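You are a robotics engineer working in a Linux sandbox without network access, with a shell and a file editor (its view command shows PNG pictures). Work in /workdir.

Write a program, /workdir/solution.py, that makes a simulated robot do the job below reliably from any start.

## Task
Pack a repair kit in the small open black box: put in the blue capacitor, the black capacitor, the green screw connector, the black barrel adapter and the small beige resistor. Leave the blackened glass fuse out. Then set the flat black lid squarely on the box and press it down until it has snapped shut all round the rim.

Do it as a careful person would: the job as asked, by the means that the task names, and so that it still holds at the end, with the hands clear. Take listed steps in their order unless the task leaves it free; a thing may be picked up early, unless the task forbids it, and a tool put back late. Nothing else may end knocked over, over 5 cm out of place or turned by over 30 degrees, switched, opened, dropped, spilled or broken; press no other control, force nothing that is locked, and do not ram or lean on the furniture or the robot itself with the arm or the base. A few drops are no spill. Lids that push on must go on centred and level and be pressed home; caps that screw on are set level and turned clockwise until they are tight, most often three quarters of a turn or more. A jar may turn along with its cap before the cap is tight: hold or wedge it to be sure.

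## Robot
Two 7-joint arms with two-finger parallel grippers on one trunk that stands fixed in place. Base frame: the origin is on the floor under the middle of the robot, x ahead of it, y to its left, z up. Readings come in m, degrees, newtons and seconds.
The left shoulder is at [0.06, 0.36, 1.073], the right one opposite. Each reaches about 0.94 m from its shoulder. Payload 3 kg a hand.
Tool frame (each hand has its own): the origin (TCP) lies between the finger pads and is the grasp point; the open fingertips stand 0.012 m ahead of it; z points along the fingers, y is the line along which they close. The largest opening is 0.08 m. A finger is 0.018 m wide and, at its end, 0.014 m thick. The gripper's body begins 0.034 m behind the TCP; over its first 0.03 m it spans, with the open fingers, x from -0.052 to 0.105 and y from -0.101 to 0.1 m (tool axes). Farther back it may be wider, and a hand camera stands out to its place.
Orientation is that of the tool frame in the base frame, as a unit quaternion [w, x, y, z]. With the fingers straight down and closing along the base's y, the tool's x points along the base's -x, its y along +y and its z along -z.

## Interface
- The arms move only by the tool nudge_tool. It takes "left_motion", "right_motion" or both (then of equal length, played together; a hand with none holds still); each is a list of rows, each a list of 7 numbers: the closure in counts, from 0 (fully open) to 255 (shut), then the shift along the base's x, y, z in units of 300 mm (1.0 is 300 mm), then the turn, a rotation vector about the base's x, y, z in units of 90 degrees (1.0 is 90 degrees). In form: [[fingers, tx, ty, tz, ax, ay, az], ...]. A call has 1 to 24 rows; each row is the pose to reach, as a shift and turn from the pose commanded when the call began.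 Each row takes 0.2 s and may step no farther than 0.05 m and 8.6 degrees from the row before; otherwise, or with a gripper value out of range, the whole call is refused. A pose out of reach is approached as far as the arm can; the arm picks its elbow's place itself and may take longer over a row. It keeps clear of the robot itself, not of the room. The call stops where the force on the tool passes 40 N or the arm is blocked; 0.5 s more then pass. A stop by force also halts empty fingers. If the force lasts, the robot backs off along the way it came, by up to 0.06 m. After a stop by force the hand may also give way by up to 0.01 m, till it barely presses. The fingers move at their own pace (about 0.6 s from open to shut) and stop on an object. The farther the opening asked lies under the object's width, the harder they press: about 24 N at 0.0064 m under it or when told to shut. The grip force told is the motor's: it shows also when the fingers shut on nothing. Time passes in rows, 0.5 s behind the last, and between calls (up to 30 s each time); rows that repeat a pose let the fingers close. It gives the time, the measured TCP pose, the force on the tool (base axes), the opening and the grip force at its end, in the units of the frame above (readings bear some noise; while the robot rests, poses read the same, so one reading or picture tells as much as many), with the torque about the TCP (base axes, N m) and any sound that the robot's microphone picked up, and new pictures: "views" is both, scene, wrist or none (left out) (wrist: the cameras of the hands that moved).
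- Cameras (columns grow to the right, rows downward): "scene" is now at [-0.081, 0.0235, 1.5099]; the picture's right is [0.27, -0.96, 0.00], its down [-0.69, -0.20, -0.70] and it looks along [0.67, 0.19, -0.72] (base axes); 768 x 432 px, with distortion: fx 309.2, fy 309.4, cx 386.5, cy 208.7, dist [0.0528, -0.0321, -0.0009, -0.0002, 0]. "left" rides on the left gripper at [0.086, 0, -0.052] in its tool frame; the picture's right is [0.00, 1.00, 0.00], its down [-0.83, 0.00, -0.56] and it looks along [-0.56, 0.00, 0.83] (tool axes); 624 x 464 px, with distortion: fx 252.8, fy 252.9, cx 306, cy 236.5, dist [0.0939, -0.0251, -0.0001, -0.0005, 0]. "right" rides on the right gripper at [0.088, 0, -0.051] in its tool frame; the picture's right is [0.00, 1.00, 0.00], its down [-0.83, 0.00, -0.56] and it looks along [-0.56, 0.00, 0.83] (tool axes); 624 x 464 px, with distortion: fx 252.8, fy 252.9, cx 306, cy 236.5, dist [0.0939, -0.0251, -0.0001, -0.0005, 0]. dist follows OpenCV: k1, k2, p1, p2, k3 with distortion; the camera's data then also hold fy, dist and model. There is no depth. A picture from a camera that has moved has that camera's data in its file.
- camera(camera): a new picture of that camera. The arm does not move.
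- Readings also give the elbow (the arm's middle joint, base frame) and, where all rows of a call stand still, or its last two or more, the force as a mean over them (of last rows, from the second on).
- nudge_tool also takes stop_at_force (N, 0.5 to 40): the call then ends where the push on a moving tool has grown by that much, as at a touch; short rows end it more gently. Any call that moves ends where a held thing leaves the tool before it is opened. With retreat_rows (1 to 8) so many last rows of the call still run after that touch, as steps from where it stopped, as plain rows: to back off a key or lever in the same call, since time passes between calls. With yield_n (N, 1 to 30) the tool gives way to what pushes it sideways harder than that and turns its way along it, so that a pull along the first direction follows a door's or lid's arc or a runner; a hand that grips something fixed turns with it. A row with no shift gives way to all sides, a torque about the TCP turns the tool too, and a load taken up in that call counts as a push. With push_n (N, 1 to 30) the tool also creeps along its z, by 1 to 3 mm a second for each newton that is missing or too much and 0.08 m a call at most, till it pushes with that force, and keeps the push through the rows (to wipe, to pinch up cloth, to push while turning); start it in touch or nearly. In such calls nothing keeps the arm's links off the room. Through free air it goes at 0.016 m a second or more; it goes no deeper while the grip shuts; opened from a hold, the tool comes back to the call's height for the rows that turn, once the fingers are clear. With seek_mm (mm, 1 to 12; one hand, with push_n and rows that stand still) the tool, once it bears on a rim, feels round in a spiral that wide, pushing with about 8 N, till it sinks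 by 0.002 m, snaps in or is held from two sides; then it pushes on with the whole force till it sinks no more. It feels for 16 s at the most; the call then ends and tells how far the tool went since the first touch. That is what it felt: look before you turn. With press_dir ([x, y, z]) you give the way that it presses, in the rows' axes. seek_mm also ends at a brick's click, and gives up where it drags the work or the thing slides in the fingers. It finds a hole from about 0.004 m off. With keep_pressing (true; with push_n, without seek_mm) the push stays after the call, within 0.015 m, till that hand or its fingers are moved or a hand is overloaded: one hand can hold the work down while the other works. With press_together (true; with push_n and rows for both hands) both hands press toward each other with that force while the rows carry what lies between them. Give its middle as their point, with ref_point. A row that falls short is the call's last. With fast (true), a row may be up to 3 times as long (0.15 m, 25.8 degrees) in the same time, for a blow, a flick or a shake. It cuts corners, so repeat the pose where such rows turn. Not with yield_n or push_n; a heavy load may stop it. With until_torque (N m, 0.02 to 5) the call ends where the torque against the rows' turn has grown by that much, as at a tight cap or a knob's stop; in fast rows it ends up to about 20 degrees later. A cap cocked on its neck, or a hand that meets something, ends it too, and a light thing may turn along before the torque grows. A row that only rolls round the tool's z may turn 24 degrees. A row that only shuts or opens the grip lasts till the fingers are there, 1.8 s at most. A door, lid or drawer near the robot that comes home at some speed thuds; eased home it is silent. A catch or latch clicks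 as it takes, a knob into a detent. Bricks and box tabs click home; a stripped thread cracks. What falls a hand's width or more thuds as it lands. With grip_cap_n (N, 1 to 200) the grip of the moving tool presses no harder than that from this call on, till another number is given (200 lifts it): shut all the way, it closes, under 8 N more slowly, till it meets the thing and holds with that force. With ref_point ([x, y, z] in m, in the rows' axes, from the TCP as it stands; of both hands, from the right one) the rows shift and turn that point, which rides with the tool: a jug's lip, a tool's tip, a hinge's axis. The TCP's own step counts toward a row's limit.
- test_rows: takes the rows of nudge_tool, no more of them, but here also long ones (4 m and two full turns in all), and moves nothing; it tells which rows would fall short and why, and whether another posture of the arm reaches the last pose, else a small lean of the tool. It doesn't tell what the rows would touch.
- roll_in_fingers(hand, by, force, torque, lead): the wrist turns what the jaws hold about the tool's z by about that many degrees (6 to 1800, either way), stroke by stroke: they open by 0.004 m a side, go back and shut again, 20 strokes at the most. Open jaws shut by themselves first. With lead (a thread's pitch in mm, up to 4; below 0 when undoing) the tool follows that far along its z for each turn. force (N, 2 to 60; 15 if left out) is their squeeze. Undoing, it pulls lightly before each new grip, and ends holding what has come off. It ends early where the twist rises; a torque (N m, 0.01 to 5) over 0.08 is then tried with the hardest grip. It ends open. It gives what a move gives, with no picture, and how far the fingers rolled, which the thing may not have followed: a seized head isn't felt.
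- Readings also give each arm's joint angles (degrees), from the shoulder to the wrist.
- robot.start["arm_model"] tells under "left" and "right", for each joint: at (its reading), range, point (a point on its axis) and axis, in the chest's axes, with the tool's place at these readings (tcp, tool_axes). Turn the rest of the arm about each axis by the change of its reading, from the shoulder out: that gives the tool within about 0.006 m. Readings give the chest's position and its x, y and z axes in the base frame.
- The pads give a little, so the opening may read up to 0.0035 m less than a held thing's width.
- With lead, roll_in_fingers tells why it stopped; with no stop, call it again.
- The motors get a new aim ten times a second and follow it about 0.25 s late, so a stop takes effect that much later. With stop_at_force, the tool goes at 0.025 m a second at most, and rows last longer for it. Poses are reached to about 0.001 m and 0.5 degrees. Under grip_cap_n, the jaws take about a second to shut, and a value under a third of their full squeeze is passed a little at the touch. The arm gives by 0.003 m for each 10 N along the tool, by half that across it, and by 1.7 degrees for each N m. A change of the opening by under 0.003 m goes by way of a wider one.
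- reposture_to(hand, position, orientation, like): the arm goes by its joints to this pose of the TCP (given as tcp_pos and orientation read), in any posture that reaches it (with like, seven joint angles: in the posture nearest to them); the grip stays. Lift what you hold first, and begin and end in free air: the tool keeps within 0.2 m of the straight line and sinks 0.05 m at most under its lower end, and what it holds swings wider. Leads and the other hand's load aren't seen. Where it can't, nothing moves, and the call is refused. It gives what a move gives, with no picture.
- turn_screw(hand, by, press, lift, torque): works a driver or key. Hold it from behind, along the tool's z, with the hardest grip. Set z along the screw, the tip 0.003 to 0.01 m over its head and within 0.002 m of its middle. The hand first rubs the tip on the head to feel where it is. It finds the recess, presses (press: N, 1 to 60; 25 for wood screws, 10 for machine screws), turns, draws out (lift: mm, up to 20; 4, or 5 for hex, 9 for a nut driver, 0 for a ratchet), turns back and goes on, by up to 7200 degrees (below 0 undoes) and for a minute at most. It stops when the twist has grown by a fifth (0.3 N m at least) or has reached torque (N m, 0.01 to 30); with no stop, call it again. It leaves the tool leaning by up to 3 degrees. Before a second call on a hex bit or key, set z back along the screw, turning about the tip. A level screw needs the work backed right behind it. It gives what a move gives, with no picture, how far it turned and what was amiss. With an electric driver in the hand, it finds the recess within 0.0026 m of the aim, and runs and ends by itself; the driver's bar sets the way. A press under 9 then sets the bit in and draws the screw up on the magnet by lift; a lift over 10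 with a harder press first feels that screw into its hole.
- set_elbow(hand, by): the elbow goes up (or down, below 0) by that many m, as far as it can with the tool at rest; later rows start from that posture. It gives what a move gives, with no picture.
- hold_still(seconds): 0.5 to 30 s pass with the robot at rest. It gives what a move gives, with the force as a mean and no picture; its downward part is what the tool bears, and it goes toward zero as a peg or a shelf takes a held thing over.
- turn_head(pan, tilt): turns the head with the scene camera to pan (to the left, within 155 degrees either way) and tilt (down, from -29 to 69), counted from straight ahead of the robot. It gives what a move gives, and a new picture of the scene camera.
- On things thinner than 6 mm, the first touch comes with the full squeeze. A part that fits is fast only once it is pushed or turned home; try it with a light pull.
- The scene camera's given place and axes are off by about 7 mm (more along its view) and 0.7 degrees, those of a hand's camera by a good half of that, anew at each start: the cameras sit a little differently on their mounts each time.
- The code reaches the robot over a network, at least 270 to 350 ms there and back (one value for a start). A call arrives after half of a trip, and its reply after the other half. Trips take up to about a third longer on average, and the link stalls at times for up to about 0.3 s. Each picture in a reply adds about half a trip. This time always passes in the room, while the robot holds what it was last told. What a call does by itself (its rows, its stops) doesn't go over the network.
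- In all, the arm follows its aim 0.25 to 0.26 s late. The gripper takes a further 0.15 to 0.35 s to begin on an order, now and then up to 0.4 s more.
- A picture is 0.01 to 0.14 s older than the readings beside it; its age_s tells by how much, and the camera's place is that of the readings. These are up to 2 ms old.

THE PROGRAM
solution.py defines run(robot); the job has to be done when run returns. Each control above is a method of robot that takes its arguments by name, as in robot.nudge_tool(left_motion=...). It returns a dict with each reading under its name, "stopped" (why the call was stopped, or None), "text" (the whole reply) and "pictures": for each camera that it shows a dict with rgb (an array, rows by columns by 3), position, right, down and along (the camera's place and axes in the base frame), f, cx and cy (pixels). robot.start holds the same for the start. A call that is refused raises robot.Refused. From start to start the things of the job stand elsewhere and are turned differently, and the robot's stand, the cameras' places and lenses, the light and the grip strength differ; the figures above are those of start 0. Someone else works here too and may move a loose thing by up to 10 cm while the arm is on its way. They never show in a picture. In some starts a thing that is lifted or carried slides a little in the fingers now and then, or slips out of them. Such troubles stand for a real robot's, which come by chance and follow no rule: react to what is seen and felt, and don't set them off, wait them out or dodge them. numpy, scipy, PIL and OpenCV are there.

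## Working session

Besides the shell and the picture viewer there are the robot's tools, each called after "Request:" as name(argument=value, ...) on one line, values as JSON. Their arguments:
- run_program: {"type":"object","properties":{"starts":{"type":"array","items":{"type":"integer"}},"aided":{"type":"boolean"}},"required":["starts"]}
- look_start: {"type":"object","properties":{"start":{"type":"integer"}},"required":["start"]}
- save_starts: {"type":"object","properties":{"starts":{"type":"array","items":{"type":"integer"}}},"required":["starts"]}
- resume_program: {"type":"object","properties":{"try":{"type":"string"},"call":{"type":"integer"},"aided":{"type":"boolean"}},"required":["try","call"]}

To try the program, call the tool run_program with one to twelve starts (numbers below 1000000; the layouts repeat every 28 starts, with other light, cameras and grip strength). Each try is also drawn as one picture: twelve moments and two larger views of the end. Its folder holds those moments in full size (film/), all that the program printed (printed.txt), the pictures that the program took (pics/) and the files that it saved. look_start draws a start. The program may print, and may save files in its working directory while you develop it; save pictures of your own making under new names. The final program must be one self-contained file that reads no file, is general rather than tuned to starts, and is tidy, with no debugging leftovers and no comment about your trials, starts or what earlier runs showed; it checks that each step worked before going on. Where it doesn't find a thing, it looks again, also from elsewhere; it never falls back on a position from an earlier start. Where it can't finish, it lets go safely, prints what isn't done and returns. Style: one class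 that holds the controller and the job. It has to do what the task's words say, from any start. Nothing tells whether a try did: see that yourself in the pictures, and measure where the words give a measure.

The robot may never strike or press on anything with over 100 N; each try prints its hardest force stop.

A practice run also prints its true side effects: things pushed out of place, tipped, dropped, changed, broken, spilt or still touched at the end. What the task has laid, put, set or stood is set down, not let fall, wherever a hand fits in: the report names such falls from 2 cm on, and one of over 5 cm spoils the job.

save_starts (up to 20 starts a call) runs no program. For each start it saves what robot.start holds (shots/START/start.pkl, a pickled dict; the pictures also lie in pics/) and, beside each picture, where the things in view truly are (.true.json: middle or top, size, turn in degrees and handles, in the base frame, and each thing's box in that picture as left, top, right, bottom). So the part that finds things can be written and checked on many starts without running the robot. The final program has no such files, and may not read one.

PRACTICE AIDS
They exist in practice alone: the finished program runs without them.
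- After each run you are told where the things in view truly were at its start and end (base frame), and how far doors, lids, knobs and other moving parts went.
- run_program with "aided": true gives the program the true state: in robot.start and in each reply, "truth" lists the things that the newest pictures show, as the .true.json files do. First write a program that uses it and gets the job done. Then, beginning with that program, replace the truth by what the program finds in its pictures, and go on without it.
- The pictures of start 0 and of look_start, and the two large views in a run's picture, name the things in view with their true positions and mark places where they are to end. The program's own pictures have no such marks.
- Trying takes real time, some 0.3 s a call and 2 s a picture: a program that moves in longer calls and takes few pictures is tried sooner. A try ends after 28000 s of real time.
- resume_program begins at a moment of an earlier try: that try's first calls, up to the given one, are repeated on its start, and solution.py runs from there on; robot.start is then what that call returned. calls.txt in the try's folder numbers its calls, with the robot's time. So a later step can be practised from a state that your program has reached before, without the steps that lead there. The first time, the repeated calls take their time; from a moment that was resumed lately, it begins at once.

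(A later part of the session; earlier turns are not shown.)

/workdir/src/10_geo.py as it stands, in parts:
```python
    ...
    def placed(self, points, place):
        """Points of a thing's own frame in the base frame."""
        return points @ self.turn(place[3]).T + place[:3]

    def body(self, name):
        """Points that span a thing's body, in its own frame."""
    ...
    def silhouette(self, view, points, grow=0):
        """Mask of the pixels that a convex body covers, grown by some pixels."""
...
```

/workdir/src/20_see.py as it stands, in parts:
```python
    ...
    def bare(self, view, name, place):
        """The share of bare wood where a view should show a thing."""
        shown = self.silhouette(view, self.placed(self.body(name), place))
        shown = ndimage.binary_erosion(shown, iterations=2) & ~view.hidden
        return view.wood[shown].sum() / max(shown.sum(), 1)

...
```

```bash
        """Find the table's exact height by touching a bare spot near the middle of a view."""
        room = ndimage.distance_transform_edt(view.wood)
        rows, columns = np.indices(room.shape)
        merit = np.minimum(room, 45) - 0.1 * np.hypot(columns - view.lens[0, 2], rows - view.lens[1, 2])
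        spot = self.unproject(view, np.unravel_index(merit.argmax(), merit.shape)[::-1], self.table)[0]
        pose = np.r_[spot + self.TIP * self.UP, self.bearing(arm, spot) - 150 * arm.side, 0, 0]
        self.travel(arm, pose + 0.07 * self.RISE, 0.02)
        if self.bare(self.look(arm), "resistor", np.r_[spot, pose[3] + 90]) < 0.8:
            raise RuntimeError("the spot to feel the table at is not bare")
        if not self.move(arm, pose - 0.04 * self.RISE, 0.003, touch=3):
            raise RuntimeError("the table is not where it seemed to be")
        self.move(arm, arm.pose + 0.004 * self.RISE)
        if not self.move(arm, arm.pose - 0.008 * self.RISE, 0.0008, touch=2.5):
            raise RuntimeError("the table is not where it was felt")
        self.table = arm.pose[2] - self.TIP - 0.0003

    def explore(self):
        """True up both hand cameras, feel the table and note what lies on it."""
        for arm in self.arms:
            pictures = []
            for x, y, height in self.VIEWPOINTS:
                self.go_look(arm, x, y * arm.side, height)
                pictures.append(self.picture(arm))
                if len(pictures) > 1 and self.calibrate(arm, [self.make_view(arm, p) for p in pictures]):
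                    break
            views = [self.make_view(arm, picture) for picture in pictures]
            if arm is self.arms[0]:
                self.feel_table(arm, views[0])
            for view in views:
                self.scan(view)

EOF
cat > src/40_job.py <<'EOF'
    # ------------------------------------------------------------------ grasping

    def part_grasps(self, name):
        """Ways to grip a small part: across it or by its ends, and aslant if need be."""
        shape, place = self.SHAPES[name], self.places[name]
        length, width, height = shape.size
        ways = [(0, width, shape.span, 3.0 * (name.endswith("capacitor")))]
        if shape.span == length:
            ways.append((90, length, width, 1.0))
        for (quarter, gap, side, cost), flip, skew, pitch, back in product(
                ways, (0, 180), (0, 12, -12, 24, -24, 36, -36), (0, 12, 24, 35, 45), (0, 0.3)):
            yaw, lean, slant = place[3] + quarter + flip + skew, np.radians(pitch), np.radians(abs(skew))
            ahead = 0.006 * np.sin(lean) + back * min(side, length)
            lift = max(0.0015, height / 2 - 0.004) + self.TIP * np.cos(lean) + 0.009 * np.sin(lean)
            yield Record(pose=np.r_[self.placed(np.array([ahead, 0, lift]), np.r_[place[:3], yaw]), yaw, pitch, 0],
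                         opening=gap * np.cos(slant) + min(side, length) * np.sin(slant) + 0.011,
                         width=gap, skew=skew, feel=0.0, cost=cost + pitch / 15 + abs(skew) / 8 + 10 * back)

    def slab_grasps(self, name):
        """Ways to grip the box by a wall, or the lid by its knob."""
        place, (length, width, height) = self.places[name], self.SHAPES[name].size
        for quarter, pitch in product(range(4), (0, 12, 24, 35, 42)):
            angles = place[3] + 90 * quarter, pitch, 0
            if name == "lid":
                lean, gap = np.radians(pitch), self.KNOB.size[1 - quarter % 2]
                lift = height + 0.0008 + self.TIP * np.cos(lean) + 0.009 * np.sin(lean)
                yield Record(pose=np.r_[self.placed(np.array([self.KNOB.x, 0, lift]), place), angles],
                             opening=gap + 0.012, width=gap, skew=0, feel=0.004,
                             cost=pitch + (0, 6, 3, 6)[quarter])
                continue
            along, across = (width, length) if quarter % 2 else (length, width)
            for side, end in product((-1, 1), (0, 1)):
                spot = np.array([end * (along / 2 - 0.023), side * (across - self.WALL) / 2, height - 0.001])
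                yield Record(pose=np.r_[self.placed(spot, np.r_[place[:3], angles[0]]), angles],
                             opening=0.018, width=self.WALL, skew=0, feel=0.0,
                             cost=pitch / 15 + end + quarter % 2)

    def choose_grasp(self, name):
        """The easiest grasp that an arm reaches and that keeps clear of the other things."""
        palm = self.cuboid(np.linspace(-0.052, 0.105, 14), np.linspace(-0.1, 0.1, 17), [-0.034])
        grasps = list(self.part_grasps(name) if name in self.PARTS else self.slab_grasps(name))
        poses, options = np.array([grasp.pose for grasp in grasps]), []
        for arm in self.arms:
            stretch, twist = self.strain(arm, poses)
            options += [Record(**vars(grasp), arm=arm, strain=250 * max(far + 0.015, 0) + 0.3 * arm.parked
                               + 0.002 * abs(self.wound(arm, grasp.pose)[3] - arm.pose[3]))
                        for grasp, far, turned in zip(grasps, stretch, twist) if far < -0.001 and turned < 0]
        if not options:
            raise RuntimeError(f"the {name} is out of reach")

        def cost(grasp):
            hand = np.vstack([*self.fingers(grasp.opening), palm])
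            swept = np.vstack([hand - back * self.UP for back in (0, 0.012, 0.024)])
            room = self.clearance(swept @ self.tool_axes(grasp.pose).T + grasp.pose[:3], self.places, name)
            return grasp.cost + grasp.strain + 1500 * max(0.004 - room, 0)

        return min(options, key=cost)

    def take(self, name):
        """Grip a thing that has just been seen, and give the arm that holds it."""
        grasp, place = self.choose_grasp(name), self.places[name]
        arm = grasp.arm
        self.travel(arm, self.over(arm, grasp.pose), grasp.opening)
        self.check_unmoved(arm, name, 0.005)
        self.settle(arm, self.over(arm, grasp.pose))
        if self.lower(arm, grasp.pose, grasp.feel):
            if arm.pose[2] > grasp.pose[2] + 0.005:
                raise RuntimeError(f"something is in the way of the {name}")
            self.move(arm, arm.pose + 0.001 * self.RISE)
        self.set_opening(arm, 0)
        if not max(grasp.width - 0.004, 0.0008) < arm.width < grasp.width + 0.003:
            raise RuntimeError(f"the fingers have not got hold of the {name}")
        tool = self.tool_axes(arm.pose)
        arm.load = Record(name=name, width=arm.width, grasp=grasp, origin=(place[:3] - arm.pose[:3]) @ tool,
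                          axes=tool.T @ self.turn(place[3] + grasp.skew))
        arm.load.origin[1] = ((place[:3] - grasp.pose[:3]) @ self.tool_axes(grasp.pose))[1]
        return arm

    def load_place(self, arm):
        """Where the held thing is now."""
        tool = self.tool_axes(arm.pose)
        x, y, _ = tool @ arm.load.axes[:, 0]
        return np.r_[arm.pose[:3] + tool @ arm.load.origin, np.degrees(np.arctan2(y, x))]

    def release(self, arm, opening):
        """Let go of the load and draw the hand up."""
        arm.load = None
        self.set_opening(arm, opening)
        self.rise(arm, self.safe_height(arm, arm.pose))

    def set_down(self, arm, pose):
        """Lower the load on to the table at a pose and let go."""
        self.lower(arm, pose, 0.003)
        self.places[arm.load.name] = self.load_place(arm) * [1, 1, 0, 1] + [0, 0, self.table, 0]
        self.release(arm, arm.load.grasp.opening)

    def bring_near(self, name):
        """See the box or the lid from close above, after drawing it in if it is too far to work on."""
        def beyond(spots):
            ranges = [self.apart(spots, arm.shoulder) for arm in self.arms]
            return (np.max if name == "box" else np.min)(ranges, axis=0) - self.RANGE - 0.03 * (name == "lid")

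        view = self.find(name)
        if name == "lid":
            self.orient_lid(view)
        place = self.places[name]
        if beyond(place) < 0:
            return
        shifts = self.cuboid(np.arange(-0.33, 0.03, 0.008), np.arange(-0.3, 0.3, 0.008), [0])
        front = min(other[0] for other in self.places.values()) - 0.03
        shifts = shifts[(beyond(place[:3] + shifts) < -0.01) & (place[0] + shifts[:, 0] > front)]
        if not len(shifts):
            raise RuntimeError(f"there is no room to bring the {name} within reach")
        bulk = self.placed(self.bulk(name), place)
        room = self.clearance(bulk + shifts[:, None], self.places, name)
        shift = shifts[np.argmax(np.minimum(room, 0.035) - 0.12 * np.linalg.norm(shifts, axis=1))]
        swept = np.vstack([bulk + share * shift for share in np.linspace(0, 1, 20)])
        lift = 0.005 if self.clearance(swept, self.places, name) > 0.004 else 0.025
        arm = self.take(name)
        goal = arm.pose + np.r_[shift, 0, 0, 0]
        self.rise(arm, goal[2] + lift)
        self.move(arm, goal + lift * self.RISE, 0.012)
        self.set_down(arm, goal)
        self.find(name, arm)
        if beyond(self.places[name]) > 0:
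            raise RuntimeError(f"the {name} is still too far away")

    def recover(self):
        """After a failed step: put back what is held, and free the hands."""
        for arm in self.arms:
            load = arm.load
            if load and arm.width < load.width - 0.004:
                self.note_fall(arm)
            elif load and (load.name == "box" or self.snapped):
                self.set_down(arm, np.r_[arm.pose[:2], load.grasp.pose[2], arm.pose[3:]])
            elif load:
                self.travel(arm, load.grasp.pose)
                self.set_down(arm, load.grasp.pose)
            self.release(arm, arm.width + 0.006 if arm.closure == 255 else self.OPEN * (1 - arm.closure / 255))

    # ------------------------------------------------------------------ packing

    def in_box(self, place):
        """A place in the box's frame, on its floor."""
        box = self.places["box"]
        return np.r_[((place[:3] - box[:3]) @ self.turn(box[3]))[:2], self.FLOOR, place[3] - box[3]]

    def note_fall(self, arm):
        """Note where a thing that has slipped out must have come down."""
        name, place = arm.load.name, self.load_place(arm)
        place[2] = self.table
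        if name in self.PARTS and self.clearance(place[None, :3], {"box": self.places["box"]}) < 0:
            self.contents[name] = self.in_box(place)
            self.places.pop(name, None)
        else:
            self.places[name] = place

    def choose_slot(self, arm, opening, failed):
        """The best way to set the held part down in the box: a pose in the box's frame, and the drop."""
        name, box = arm.load.name, self.places["box"]
        length, width, height = self.SHAPES["box"].size
        cavity = np.array([length, width]) / 2 - self.WALL
        spots = self.cuboid(np.arange(-0.036, 0.037, 0.002), np.arange(-0.024, 0.025, 0.002), [0])
        options = []
        for yaw, drop in product(range(0, 360, 90), (0, 0.006, 0.012)):
            tool = self.tool_axes(np.array([0, 0, 0, yaw, 0, 0]))
            load = self.carried(arm, self.bulk(name)) @ tool.T
            fingers = np.vstack(self.fingers(opening)) @ tool.T
            z = self.FLOOR - min(load[:, 2].min(), fingers[:, 2].min())
            points = np.vstack([load, fingers + drop * self.UP]) + z * self.UP
            points = points[points[:, 2] < height + 0.001] + spots[:, None]
            room = np.minimum(self.clearance(points, self.contents),
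                              (cavity - np.abs(points[..., :2])).min((1, 2)))
            poses = np.c_[self.placed(spots + z * self.UP, box), np.tile([box[3] + yaw, 0, 0], (len(spots), 1))]
            stretch, twist = self.strain(arm, poses)
            x, y, _ = tool @ arm.load.axes[:, 0]
            askew = abs(self.wrap(np.degrees(np.arctan2(y, x)) - self.PARTS[name][2], 180)) / 90
            costs = (6000 * np.maximum(0.002 - room, 0) + 1000 * drop + 2 * askew
                     + 300 * self.apart(spots + load.mean(0), np.array(self.PARTS[name]))
                     + 0.002 * abs(self.wound(arm, poses[0])[3] - arm.pose[3])
                     + 1000 * ((stretch > -0.003) | (twist > 0)))
            for slot in failed:
                costs += 30 * (self.apart(spots, slot) < 0.008)
            options.append((costs.min(), np.r_[spots[costs.argmin(), :2], z + drop, yaw], drop))
        return min(options, key=lambda option: option[0])[1:]

    def pack(self, name):
        """Pick a part up and set it down in the box."""
        self.find(name)
        arm = self.take(name)
        opening, failed = arm.load.grasp.width + 0.004, []
        for _ in range(3):
            slot, drop = self.choose_slot(arm, opening, failed)

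            def pose():
                return np.r_[self.placed(slot[:3], self.places["box"]), self.places["box"][3] + slot[3], 0, 0]

            self.travel(arm, pose())
            self.check_unmoved(arm, "box", 0.005)
            self.settle(arm, self.over(arm, pose()))
            self.lower(arm, pose(), 0.001)
            if arm.pose[2] - pose()[2] + drop < max(0.007, drop + 0.003):
                self.contents[name] = self.in_box(self.load_place(arm))
                del self.places[name]
                self.release(arm, opening)
                return
            failed.append(slot)
        raise RuntimeError(f"the {name} finds no free spot in the box")

    def check_contents(self):
        """Take back as unpacked any part that turns out to lie on the table."""
        for name in self.contents.keys() & self.places.keys():
            if self.inspect(name):
                del self.contents[name]
            else:
                del self.places[name]

    # ------------------------------------------------------------------ closing

    def measure_lid(self, arm):
        """See how the lid sits in the fingers, against the bare table where it lay."""
        self.travel(arm, arm.load.grasp.pose)
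        view = self.make_view(arm, self.picture(arm))
        corners = self.carried(arm, self.body("lid")) @ view.tool.T + view.tcp
        knob = view.tcp + view.tool @ [0, 0, self.TIP]
        turn, shift, hits = self.align(view, [corners], knob, [0.003, 0.003, 0.0002, 0.004, 0.004, 0.04],
                                       (24, 12, 6, 3, 2))
        if hits.mean() < 0.6:
            raise RuntimeError("the lid does not sit squarely in the fingers")
        origin = (view.tcp + view.tool @ arm.load.origin - knob) @ turn.T + knob + shift
        arm.load.origin = (origin - view.tcp) @ view.tool
        arm.load.axes = view.tool.T @ turn @ view.tool @ arm.load.axes

    def seat_pose(self, arm):
        """The pose at which the held lid lies level and centred on the rim."""
        box, poses = self.places["box"], []
        for flip in (0, 180):
            tool = self.turn(box[3] + flip) @ arm.load.axes.T
            poses.append(self.pose_of(box[:3] + self.SHAPES["box"].size[2] * self.UP - tool @ arm.load.origin, tool))
        return min(poses, key=lambda pose: self.strain(arm, pose)[0] + (self.strain(arm, pose)[1] > 0))

    def put_lid_on(self):
        """Set the lid on the box and press it home by its knob."""
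        self.bring_near("lid")
        arm = self.take("lid")
        for _ in range(3):
            self.measure_lid(arm)
            seat = self.seat_pose(arm)
            ahead = self.turn(seat[3])[:, 0] * (0.086 - 0.5 * self.SHAPES["lid"].span - self.KNOB.x)
            self.travel(arm, seat + np.r_[ahead, 0, 0, 0])
            self.check_unmoved(arm, "box", 0.005)
            seat = self.seat_pose(arm)
            self.travel(arm, seat)
            self.settle(arm, seat + 0.006 * self.RISE)
            self.move(arm, seat - 0.004 * self.RISE, 0.0006, touch=3)
            if arm.pose[2] > seat[2] + 0.004:
                raise RuntimeError("the lid does not come down on the rim")
            self.move(arm, arm.pose - 0.013 * self.RISE, 0.0006, touch=24)
            if self.snapped:
                self.release(arm, arm.load.grasp.opening)
                return
        raise RuntimeError("the lid does not snap")

    def press_rim(self):
        """Press on the lid's corners away from the knob, and feel that they are down."""
        box = self.places["box"]
        arm = min(self.arms, key=lambda arm: arm.parked)
        place = np.r_[box[:3], box[3] + self.wrap(arm.pose[3] - box[3], 180) * 0 + 180 * (abs(self.wrap(arm.pose[3] - box[3])) > 90)]
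        top = self.SHAPES["box"].size[2] + self.SHAPES["lid"].size[2] + self.TIP
        for side in (-1, 1):
            pose = np.r_[self.placed(np.array([0.032, 0.016 * side, top]), place), place[3], 0, 0]
            self.travel(arm, pose, 0.001)
            self.move(arm, pose + 0.004 * self.RISE)
            if not self.move(arm, pose - 0.01 * self.RISE, 0.0007, touch=18) or arm.pose[2] > pose[2] + 0.002:
                raise RuntimeError("the lid is not down all round")

    # ------------------------------------------------------------------ the job

    def persist(self, step, *arguments):
        """Try a step until it works; tell whether it did."""
        for _ in range(self.ATTEMPTS):
            try:
                self.recover() if self.troubled else None
                self.troubled = False
                step(*arguments)
                return True
            except RuntimeError as trouble:
                print(f"Trying again: {trouble}.")
                self.troubled = True
        return False

    def fill(self, name):
        self.bring_near("box")
        self.check_contents()
        if name not in self.contents:
            self.pack(name)

    def final_check(self):
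        self.bring_near("box")
        self.check_contents()

    def work(self):
        """Do the job and leave the hands clear."""
        self.troubled = False
        self.table = self.estimate_table([self.make_view(arm, self.robot.start["pictures"][arm.hand])
                                          for arm in self.arms])
        closed = False
        try:
            if self.persist(self.explore):
                for _ in range(2):
                    for name in self.PARTS:
                        if name not in self.contents:
                            self.persist(self.fill, name)
                    self.persist(self.final_check)
                    if len(self.contents) == len(self.PARTS):
                        closed = self.persist(self.put_lid_on) and self.persist(self.press_rim)
                        break
        except TimeoutError as trouble:
            print(f"Giving up: {trouble}.")
        self.deadline = self.clock + 120
        self.persist(lambda: [self.park(arm) for arm in self.arms])
        for name in self.PARTS.keys() - self.contents.keys():
            print(f"Not done: the {name} is not in the box.")
        print("The kit is packed and the lid is shut." if closed else "Not done: the lid is not shut.")


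def run(robot):
    """Do the job."""
    KitPacker(robot).work()
EOF
cat > dev.py <<'EOF'


import pickle, time, traceback
TN={'barrel adapter':'barrel adapter','project box':'box','project box lid':'lid','screw connector':'screw connector','small resistor':'resistor','blackened fuse':'fuse'}
class Dev(KitPacker):
    LOG=[]; OUT=[]; t0=time.process_time()
    def say(s,*a): s.OUT.append('%.0f '%s.clock+' '.join(str(np.round(x,4).tolist()) if isinstance(x,(np.ndarray,float,np.floating)) else str(x) for x in a))
    def call(s,control,**k):
        r=super().call(control,**k)
        if control=='camera':
            a=[a for a in s.arms if a.hand==k['camera']][0]; s.truth=r.get('truth')
            p=dict(r['pictures'][a.hand]); p['rgb']=cv2.imencode('.png',p['rgb'])[1]
            s.LOG.append(pickle.dumps(dict(hand=a.hand,pic=p,truth=s.truth,arms=s.arms,places=s.places,table=s.table,contents=s.contents,clock=s.clock)))
        else:
            h=[l for l in r['text'].split('\n') if 'heard' in l]; hand=[x for x in k if 'motion' in x][0][:-7]
            a=[a for a in s.arms if a.hand==hand][0]
            if h or r['stopped']: s.say('  call',h,str(r['stopped'])[:40],k.get('stop_at_force'),a.pose,r[hand+'_ft_force'],a.width)
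        return r
    def scan(s,view):
        f=super().scan(view); o=[]
        for n,p in f.items():
            c=[t for t in (getattr(s,'truth',None) or []) if TN.get(t['name'])==n or (t['name']=='capacitor' and 'capacitor' in n)]
            if c:
                t=min(c,key=lambda t:np.linalg.norm(t['centre'][:2]-p[:2])); y=t['yaw']+(90 if t['tilt']>60 else 0)
                o.append(n[:5]+':e%.1f,%.1f,%.1f'%(*((p[:2]-t['centre'][:2])*1000),(p[3]-y+90)%180-90))
            else: o.append(n[:5]+':%.0f,%.0f,%.0f'%(p[0]*1000,p[1]*1000,p[3]))
        s.say('  scan',len(s.LOG)-1,*o); return f
    def calibrate(s,arm,views):
        ok=super().calibrate(arm,views); s.say('calib',arm.hand,ok,(arm.eye-arm.given_eye)*1000); return ok
    def feel_table(s,*a):
        t=s.table; super().feel_table(*a); s.say('table',t,s.table)
    def choose_grasp(s,name):
        g=super().choose_grasp(name); s.say('grasp',name,g.arm.hand,g.pose,'skew',g.skew,'open',g.opening,'w',g.width); return g
    def take(s,name):
        a=super().take(name); s.say('took',name,a.width,(a.pose-s.wound(a,a.load.grasp.pose))[:3]*1000); return a
    def choose_slot(s,*a):
        r=super().choose_slot(*a); s.say('slot',r[0]*[1000,1000,1000,1],r[1]); return r
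    def release(s,arm,opening):
        s.say('release',arm.hand,arm.load and arm.load.name,arm.pose); super().release(arm,opening)
    def measure_lid(s,arm):
        o,ax=arm.load.origin,arm.load.axes; super().measure_lid(arm); s.say('lid in hand',(arm.load.origin-o)*1000,Rotation.from_matrix(arm.load.axes@ax.T).as_rotvec(degrees=True))
    def seat_pose(s,arm):
        p=super().seat_pose(arm); s.say('seat',p); return p
    def recover(s):
        s.say('RECOVER'); super().recover()
def run(robot):
    d=Dev(robot)
    try: d.work()
    except Exception: print(traceback.format_exc()[-1500:])
    print('clock %.0f cpu %.0f pics %d'%(d.clock,time.process_time()-d.t0,len(d.LOG)))
    pickle.dump(d.LOG,open('log.pkl','wb')); open('trace.txt','w').write('\n'.join(d.OUT)+'\n')
EOF
cat > off.py <<'EOF'
import glob,pickle,time,sys
exec(''.join(open(f).read() for f in sorted(glob.glob('/workdir/src/*.py'))))
TN={'barrel adapter':'barrel adapter','project box':'box','project box lid':'lid','screw connector':'screw connector','small resistor':'resistor','blackened fuse':'fuse'}
def mkp(S):
    k=KitPacker(Record(start=S)); k.table=0.74; k.A={a.hand:a for a in k.arms}
    return k
def errs(found,truth):
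    o={}
    for n,p in found.items():
        c=[t for t in truth if TN.get(t['name'])==n or (t['name']=='capacitor' and 'capacitor' in n)]
        if not c: o[n]=None; continue
        t=min(c,key=lambda t:np.linalg.norm(t['centre'][:2]-p[:2])); y=t['yaw']+(90 if t['tilt']==90 else 0)
        o[n]=np.r_[(p[:2]-t['centre'][:2])*1000,(p[3]-y+90)%180-90]
    return o
def load(d,i):
    "state and view of picture i of a run"
    r=pickle.loads(pickle.load(open(d+'/log.pkl','rb'))[i]) if isinstance(d,str) else pickle.loads(d[i])
    k=KitPacker.__new__(KitPacker); k.arms=r['arms']; k.places=r['places']; k.table=r['table']; k.contents=r['contents']; k.snapped=False
    r['pic']['rgb']=cv2.imdecode(r['pic']['rgb'],1); a=[a for a in k.arms if a.hand==r['hand']][0]
    k.picture=lambda arm:r['pic']
    return k,a,r
EOF
cat > p2.py <<'EOF'
from off import *
import collections
E=collections.defaultdict(list); T=[]
for d in sorted(glob.glob('runs/008_*')):
    S=pickle.load(open('shots/'+d.split('start')[1]+'/start.pkl','rb')); k=mkp(S); L=pickle.load(open(d+'/log.pkl','rb'))
    for h,a in k.A.items():
        R=[r for r in L if r['hand']==h and r['tag'] in('high','survey')]; a.width=R[0]['width']
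        ok=k.calibrate(a,[k.make_view(a,r['pic']) for r in R]); assert ok
    for r in L:
        if r['tag']=='high' or (len(sys.argv)>1 and r['tag']!=sys.argv[1]): continue
        a=k.A[r['hand']]; a.width=r['width']
        t=time.process_time(); v=k.make_view(a,r['pic']); f=k.scan(v); e=errs(f,r['truth']); T.append(time.process_time()-t)
        for n,x in e.items():
            if x is not None: E[n,r['tag']=='survey'].append(x)
            if (x is None or np.hypot(*x[:2])>10 or abs(x[2])>15): print('   odd',d[-7:],r['tag'],n,x if x is None else x.round(),np.round(f[n],3))
        want={'lid':'lid','adapter':'barrel adapter','screw connector':'screw connector','small resistor':'resistor','project box':'box'}.get(r['tag'])
        if want and want not in f: print('   MISSED',d[-7:],r['tag'])
        if r['tag']=='lid': k.places['lid'][3]+=180; k.orient_lid(v); print('knob',round(k.wrap(k.places['lid'][3])),end=' ')
for n in sorted(E):
    x=np.array(E[n]); print(n,len(x),np.round(np.median(x,0),1),np.round(np.percentile(np.abs(x),90,axis=0),1))
print(np.mean(T))
EOF
timeout 550 python3 p2.py
```

```text
knob 0 knob 0 knob 0 knob 0    MISSED _start1 project box
knob 0 knob 0 knob 0 knob 0    odd start11 cap1 fuse [-169.  266.  -42.] [ 0.711  0.186  0.74  48.   ]
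knob 0 knob 0 knob 0 knob 0    odd start16 survey screw connector [-2.  3. 27.] [ 0.591  0.245  0.74  90.   ]
knob 0 knob 0 knob 0 knob 0    odd start24 survey resistor [-393.  -37.  -46.] [ 0.557  0.212  0.74  84.   ]
knob 0 knob 0 knob 0 knob 0    odd start24 survey screw connector [-4.  3. 18.] [  0.59   0.27   0.74 135.  ]
   MISSED start24 project box
knob 0    MISSED start26 lid
knob 0 knob 0 knob 0    MISSED start26 project box
   odd _start3 survey screw connector [ 3.  5. 23.] [ 0.692  0.218  0.74  75.   ]
knob 0 knob 0 knob 0 knob 0 knob 0 knob 0 knob 0 knob 0 knob 0 knob 0 knob 0 knob 0    MISSED _start7 small resistor
knob 0 knob 0 knob 0 knob 0    MISSED _start8 project box
('barrel adapter', False) 24 [-0.4  5.5  0. ] [1.6 6.1 0. ]
('barrel adapter', True) 20 [0.9 4.7 0. ] [2.1 8.2 3. ]
('black capacitor', False) 23 [ 0.6 -0.5  0. ] [2.2 1.8 0. ]
('black capacitor', True) 20 [ 1.1 -0.4  0. ] [3.2 3.8 0. ]
('blue capacitor', False) 22 [0.1 0.6 0. ] [1.6 1.9 0. ]
('blue capacitor', True) 20 [0.7 1.1 0. ] [2.7 6.  3. ]
('box', False) 19 [-0.1 -0.6  0.1] [1.3 1.9 0.6]
('box', True) 6 [ 0.8 -0.5  0. ] [1.9 1.8 0.5]
('fuse', False) 5 [0.4 2.3 0. ] [102.1 163.1  25.2]
('fuse', True) 20 [ 1.5 -2.8  0. ] [3.3 7.7 0. ]
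('lid', False) 48 [-0.5 -0.3 -0.1] [1.5 1.5 0.3]
('lid', True) 3 [ 0.6 -0.3 -0.1] [1.4 3.  0.5]
('resistor', False) 14 [ 0.2 -0.2  1. ] [1.5 2.2 3. ]
('resistor', True) 17 [1.1 0.5 1. ] [3.7 4.2 9. ]
('screw connector', False) 15 [ 0.6 -0.2  0. ] [ 1.2  1.5 11.6]
('screw connector', True) 15 [-0.   0.4 -2. ] [ 3.5  3.3 21. ]
0.8542764632166666
```

```bash
cd /workdir && ls src && python3 - <<'EOF'
s=open('src/20_see.py').read()
s=s.replace('''        shown = self.silhouette(view, self.placed(self.body(name), place)) & ~view.hidden
''','''        shown = self.silhouette(view, self.placed(self.body(name), place))
        shown = ndimage.binary_erosion(shown, iterations=2) & ~view.hidden
''')
open('src/20_see.py','w').write(s)
EOF
sed -i "s/print('knob',round(k.wrap(k.places\['lid'\]\[3\])),end=' ')/assert abs(k.wrap(k.places['lid'][3]))<5/" p2.py; timeout 550 python3 p2.py
```

```text
00_head.py
10_geo.py
20_see.py
30_move.py
40_job.py
   odd start11 cap1 fuse [-169.  266.  -42.] [ 0.711  0.186  0.74  48.   ]
   odd start16 survey screw connector [-2.  3. 27.] [ 0.591  0.245  0.74  90.   ]
   odd start24 survey resistor [-393.  -37.  -46.] [ 0.557  0.212  0.74  84.   ]
   odd start24 survey screw connector [-4.  3. 18.] [  0.59   0.27   0.74 135.  ]
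   MISSED start24 project box
   MISSED start26 project box
   odd _start3 survey screw connector [ 3.  5. 23.] [ 0.692  0.218  0.74  75.   ]
   MISSED _start7 small resistor
   MISSED _start8 project box
('barrel adapter', False) 24 [-0.4  5.5  0. ] [1.6 6.1 0. ]
('barrel adapter', True) 20 [0.9 4.7 0. ] [2.1 8.2 3. ]
('black capacitor', False) 23 [ 0.6 -0.5  0. ] [2.2 1.8 0. ]
('black capacitor', True) 20 [ 1.1 -0.4  0. ] [3.2 3.8 0. ]
('blue capacitor', False) 22 [0.1 0.6 0. ] [1.6 1.9 0. ]
('blue capacitor', True) 20 [0.7 1.1 0. ] [2.7 6.  3. ]
('box', False) 24 [ 0.  -0.5 -0. ] [1.9 1.8 0.6]
('box', True) 13 [ 0.9 -0.9  0. ] [1.9 1.9 0.5]
('fuse', False) 5 [0.4 2.3 0. ] [102.1 163.1  25.2]
('fuse', True) 20 [ 1.5 -2.8  0. ] [3.3 7.7 0. ]
('lid', False) 58 [-0.3 -0.4 -0.1] [1.9 1.9 0.3]
('lid', True) 20 [ 0.7 -0.8 -0.1] [2.7 2.9 0.6]
('resistor', False) 14 [ 0.2 -0.2  1. ] [1.5 2.2 3. ]
('resistor', True) 17 [1.1 0.5 1. ] [3.7 4.2 9. ]
('screw connector', False) 15 [ 0.6 -0.2  0. ] [ 1.2  1.5 11.6]
('screw connector', True) 15 [-0.   0.4 -2. ] [ 3.5  3.3 21. ]
0.6303185222749997
```

```bash
cd /workdir && cat > mk.sh <<'EOF'
#!/bin/bash
cd /workdir; cat src/*.py > solution.py
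[ "$1" = dev ] && cat dev.py >> solution.py
python3 -m py_compile solution.py && wc -l solution.py
EOF
chmod +x mk.sh && ./mk.sh dev
```

```text
1066 solution.py
```

Request:
run_program(starts=[4,1], aided=true)

```text
start 4: the program ran to its end; ended at 342 s after 162 calls; force stops 0; side effects: none; picture: runs/015_start4/film.png
truly, at the start (base frame, m): capacitor middle [0.7, 0.187, 0.748], turned 0.0 degrees; project box middle [0.566, -0.04, 0.756], turned -175.0 degrees; capacitor middle [0.79, 0.188, 0.748], turned 0.0 degrees; screw connector middle [0.797, 0.234, 0.745], turned 89.0 degrees; barrel adapter middle [0.66, -0.038, 0.746], turned 0.0 degrees; small resistor middle [0.645, 0.212, 0.744], turned 79.0 degrees; project box lid middle [0.75, -0.12, 0.744], turned 0.0 degrees; blackened fuse middle [0.88, -0.03, 0.743], turned 0.0 degrees
truly, at the end (base frame, m): capacitor middle [0.562, -0.023, 0.752], turned 94.0 degrees; project box middle [0.567, -0.041, 0.756], turned -175.0 degrees; capacitor middle [0.564, -0.056, 0.752], turned 94.0 degrees; screw connector middle [0.563, -0.039, 0.749], turned 94.0 degrees; barrel adapter middle [0.586, -0.041, 0.751], turned -87.0 degrees; small resistor middle [0.539, -0.043, 0.748], turned -176.0 degrees; microfibre cloth middle [0.761, 0.521, 0.743]; project box lid middle [0.567, -0.041, 0.778], turned 4.0 degrees
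The kit is packed and the lid is shut.
clock 342 cpu 23 pics 30

start 1: the program ran to its end; ended at 856 s after 441 calls; force stops 0; side effects: none; picture: runs/015_start1/film.png
truly, at the start (base frame, m): capacitor middle [0.7, 0.137, 0.748], turned 0.0 degrees; project box middle [0.867, 0.095, 0.756], turned -82.0 degrees; capacitor middle [0.79, 0.138, 0.748], turned 0.0 degrees; screw connector middle [0.549, 0.25, 0.745], turned 162.0 degrees; barrel adapter middle [0.66, -0.088, 0.746], turned 0.0 degrees; small resistor middle [0.629, 0.113, 0.744], turned 150.0 degrees; project box lid middle [0.75, -0.17, 0.744], turned 0.0 degrees; blackened fuse middle [0.88, -0.08, 0.743], turned 0.0 degrees; microfibre cloth middle [0.761, 0.471, 0.743]
truly, at the end (base frame, m): capacitor middle [0.713, 0.008, 0.752], turned -174.0 degrees; project box middle [0.72, 0.013, 0.756], turned -83.0 degrees; capacitor middle [0.736, 0.012, 0.752], turned -9.0 degrees; barrel adapter middle [0.72, 0.031, 0.75], turned 8.0 degrees; small resistor middle [0.725, -0.015, 0.748], turned -85.0 degrees; microfibre cloth middle [0.761, 0.471, 0.743]; project box lid middle [0.75, -0.17, 0.744], turned 0.0 degrees
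Trying again: the fingers have not got hold of the black capacitor.
Trying again: the screw connector has slipped out.
Trying again: the right hand was stopped: stopped in row 1 (left hand): the held thing left the tool; the commanded pose is now the measured one.
Trying again: the screw connector finds no free spot in the box.
Trying again: the screw connector finds no free spot in the box.
Trying again: the resistor finds no free spot in the box.
Trying again: the resistor finds no free spot in the box.
Trying again: the screw connector finds no free spot in the box.
Trying again: the screw connector finds no free spot in the box.
Trying again: the screw connector finds no free spot in the box.
Trying again: the screw connector finds no free spot in the box.
Not done: the screw connector is not in the box.
Not done: the lid is not shut.
clock 856 cpu 63 pics 79
```

```bash
cd /workdir && cat runs/015_start4/trace.txt | cut -c1-210
```

```text
13 calib right True [0.2474, -0.3599, -5.5117]
24   call [] stopped in row 3 (right hand): the force 3 [0.7088, -0.2138, 0.7525, 162.8642, 0.1754, -0.374] [0.0, 0.3, -0.2] 0.0205
28   call [] stopped in row 8 (right hand): the force 2.5 [0.7087, -0.2135, 0.7524, 162.8642, 0.1754, -0.374] [-0.4, 0.1, 0.3] 0.0205
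28 table 0.7459 0.7401
28   scan 2 lid:e-1.4,-0.3,-0.1 blue :e-1.3,3.7,0.0 screw:e-0.4,2.3,-8.0 black:e-0.7,1.4,0.0 barre:e-1.5,6.1,0.0
28   scan 2 lid:e-1.1,-0.8,0.0 blue :e-1.2,1.6,-3.0 screw:e-0.8,0.7,1.0 resis:e-2.1,1.1,5.0 fuse:879,-29,90 black:e-0.5,-1.7,0.0 barre:e-2.2,4.4,0.0
47 calib left True [0.3274, 0.5645, -3.1468]
47   scan 4 lid:e0.8,-0.7,-0.0 box:e-0.5,-0.7,-0.1 blue :e0.7,1.3,0.0 screw:e2.8,1.6,1.0 resis:e0.4,0.5,-4.0 fuse:e1.3,-4.8,0.0 black:e1.4,-0.0,-3.0 barre:e0.8,4.9,0.0
47   scan 4 lid:e0.9,-0.9,-0.0 screw:e1.1,1.6,1.0 fuse:e1.2,-4.7,0.0
52   scan 5 box:e0.8,-1.0,-0.1 lid:e2.5,-1.6,-0.1 barre:e1.6,3.8,0.0
56   scan 6 blue :e0.9,-0.3,0.0 screw:e2.0,0.0,1.0 resis:e0.2,-0.6,5.0 black:e1.8,-1.5,0.0
56 grasp blue capacitor left [0.7009, 0.1867, 0.7558, 180.0, 0.0, 0.0] skew 0 open 0.036 w 0.025
60   scan 7 blue :e0.7,-0.2,0.0 black:e1.9,-1.7,0.0
70 took blue capacitor 0.0242 [0.1179, 0.6834, 0.05]
70 slot [-4.0, 20.0, 19.8315, 270.0] 0
76   scan 8 box:e0.9,-1.4,-0.2 lid:e3.0,-0.6,-0.1 barre:e2.1,5.3,0.0
85 release left blue capacitor [0.5613, -0.0224, 0.7597, -85.3801, -0.1685, 0.1554]
94   scan 9 box:e0.7,-1.2,-0.1 lid:e2.3,-1.6,-0.1 barre:e1.8,4.2,0.0
99   scan 10 screw:e1.0,-0.1,1.0 black:e0.8,-1.1,0.0
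99 grasp black capacitor left [0.7908, 0.1869, 0.7558, 180.0, 0.0, 0.0] skew 0 open 0.036 w 0.025
102   scan 11 screw:e0.8,-0.4,1.0 black:e0.4,-1.2,0.0
113 took black capacitor 0.0245 [-0.1266, -0.5593, -0.45]
113 slot [-4.0, -20.0, 19.3316, 270.0] 0
120   scan 12 box:e1.0,-0.5,-0.1 lid:e2.5,0.6,-0.0 barre:e2.3,5.7,0.0
128   call [] stopped in row 7 (left hand): the force  3 [0.5645, -0.0605, 0.7586, -85.0561, -0.0844, 0.0775] [0.3, -0.2, 0.1] 0.0245
128 release left black capacitor [0.5645, -0.0605, 0.7586, -85.0561, -0.0844, 0.0775]
137   scan 13 box:e0.8,-1.2,-0.1 lid:e2.2,-1.5,-0.1 barre:e1.8,4.3,0.0
142   scan 14 screw:e0.9,-1.0,1.0
142 grasp screw connector left [0.7979, 0.233, 0.7536, 270.0, 0.0, 0.0] skew 0 open 0.021 w 0.01
147   scan 15 screw:e1.1,-0.2,1.0
158 took screw connector 0.0092 [0.3226, 0.6701, -0.1]
158 slot [-4.0, 0.0, 17.4981, 270.0] 0
166   scan 16 lid:e3.3,-0.9,-0.1 box:e1.1,-1.2,-0.2 barre:e1.7,5.8,0.0
175 release left screw connector [0.563, -0.0415, 0.7573, -84.7328, 0.3312, -0.147]
184   scan 17 box:e0.7,-1.0,-0.1 lid:e2.1,-1.5,-0.1 barre:e1.7,4.5,0.0
186   scan 18 box:e-1.9,-0.9,-0.3 lid:e1.2,-1.8,-0.1 barre:e0.7,4.0,0.0
186 grasp barrel adapter left [0.6607, -0.034, 0.7544, 270.0, 0.0, 0.0] skew 0 open 0.0237 w 0.0127
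192   scan 19 box:e-1.3,-0.9,-0.0 lid:e1.0,-0.2,-0.2 barre:e0.9,5.6,0.0
203 took barrel adapter 0.012 [-0.0041, -0.0899, 0.05]
203 slot [24.0, 0.0, 18.418, 180.0] 0
208   scan 20 box:e-0.9,-0.8,-0.4
216   call [] stopped in row 3 (left hand): the force  3 [0.5896, -0.0398, 0.7649, -175.4137, -0.2199, -0.2382] [0.8, -0.2, 1.9] 0.012
216 release left barrel adapter [0.5896, -0.0398, 0.7649, -175.4137, -0.2199, -0.2382]
223   scan 21 box:e1.3,-1.2,0.2 lid:e2.4,-1.8,-0.1
227   scan 22 resis:e1.0,-1.4,2.0
227 grasp resistor left [0.646, 0.2106, 0.7536, 261.0, 0.0, 0.0] skew 0 open 0.02 w 0.009
232   scan 23 resis:e1.1,-0.1,2.0
244 took resistor 0.0083 [-0.4226, -0.143, 0.4]
244 slot [-28.0, 0.0, 17.9151, 0.0] 0
250   scan 24 box:e2.2,-0.0,0.0 lid:e1.8,-0.8,0.7
258 release left resistor [0.5408, -0.0437, 0.7581, 4.2423, 0.1103, 0.1188]
271   scan 25 box:e0.5,-0.8,-0.5 lid:e2.3,-1.5,-0.1
280   scan 26 lid:e-1.3,-0.6,-0.1 fuse:e-1.2,2.9,0.0
280 grasp lid right [0.7237, -0.1205, 0.7571, -0.0606, 0.0, 0.0] skew 0 open 0.035 w 0.023
289   scan 27 lid:e0.4,-0.4,-0.1
297   call [] stopped in row 9 (right hand): the force 3 [0.7242, -0.12, 0.7562, -0.2292, -0.1146, 0.0002] [0.4, -0.5, -0.2] 0.035
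299 took lid 0.0229 [0.1062, -0.1697, 0.3]
302 lid in hand [-1.1843, 0.1363, -0.1656] [-0.0052, 0.0832, -0.8303]
302 seat [0.5415, -0.0448, 0.7902, 4.2157, -0.1979, -0.0034]
305   scan 29 box:e-0.9,-0.2,-0.5
305 seat [0.5401, -0.0442, 0.7902, 4.146, -0.1979, -0.0034]
312   call [] stopped in row 11 (right hand): the forc 3 [0.5399, -0.0438, 0.7917, 4.3568, -0.3436, -0.0131] [-0.3, 0.3, 0.3] 0.0229
317   call ['heard: snap'] stopped in row 22 (right hand): the forc 24 [0.5406, -0.0436, 0.7902, 4.3559, -0.4669, 0.2117] [-0.4, 0.8, 0.9] 0.0229
317 release right lid [0.5406, -0.0436, 0.7902, 4.3559, -0.4669, 0.2117]
327   call [] stopped in row 20 (right hand): the forc 18 [0.6007, -0.0554, 0.7895, 4.4714, -0.1101, -0.119] [-0.3, 0.0, 0.7] 0.0
336   call [] stopped in row 20 (right hand): the forc 18 [0.5965, -0.0229, 0.7897, 4.4714, -0.1101, -0.119] [0.5, 0.4, 1.0] 0.0
```

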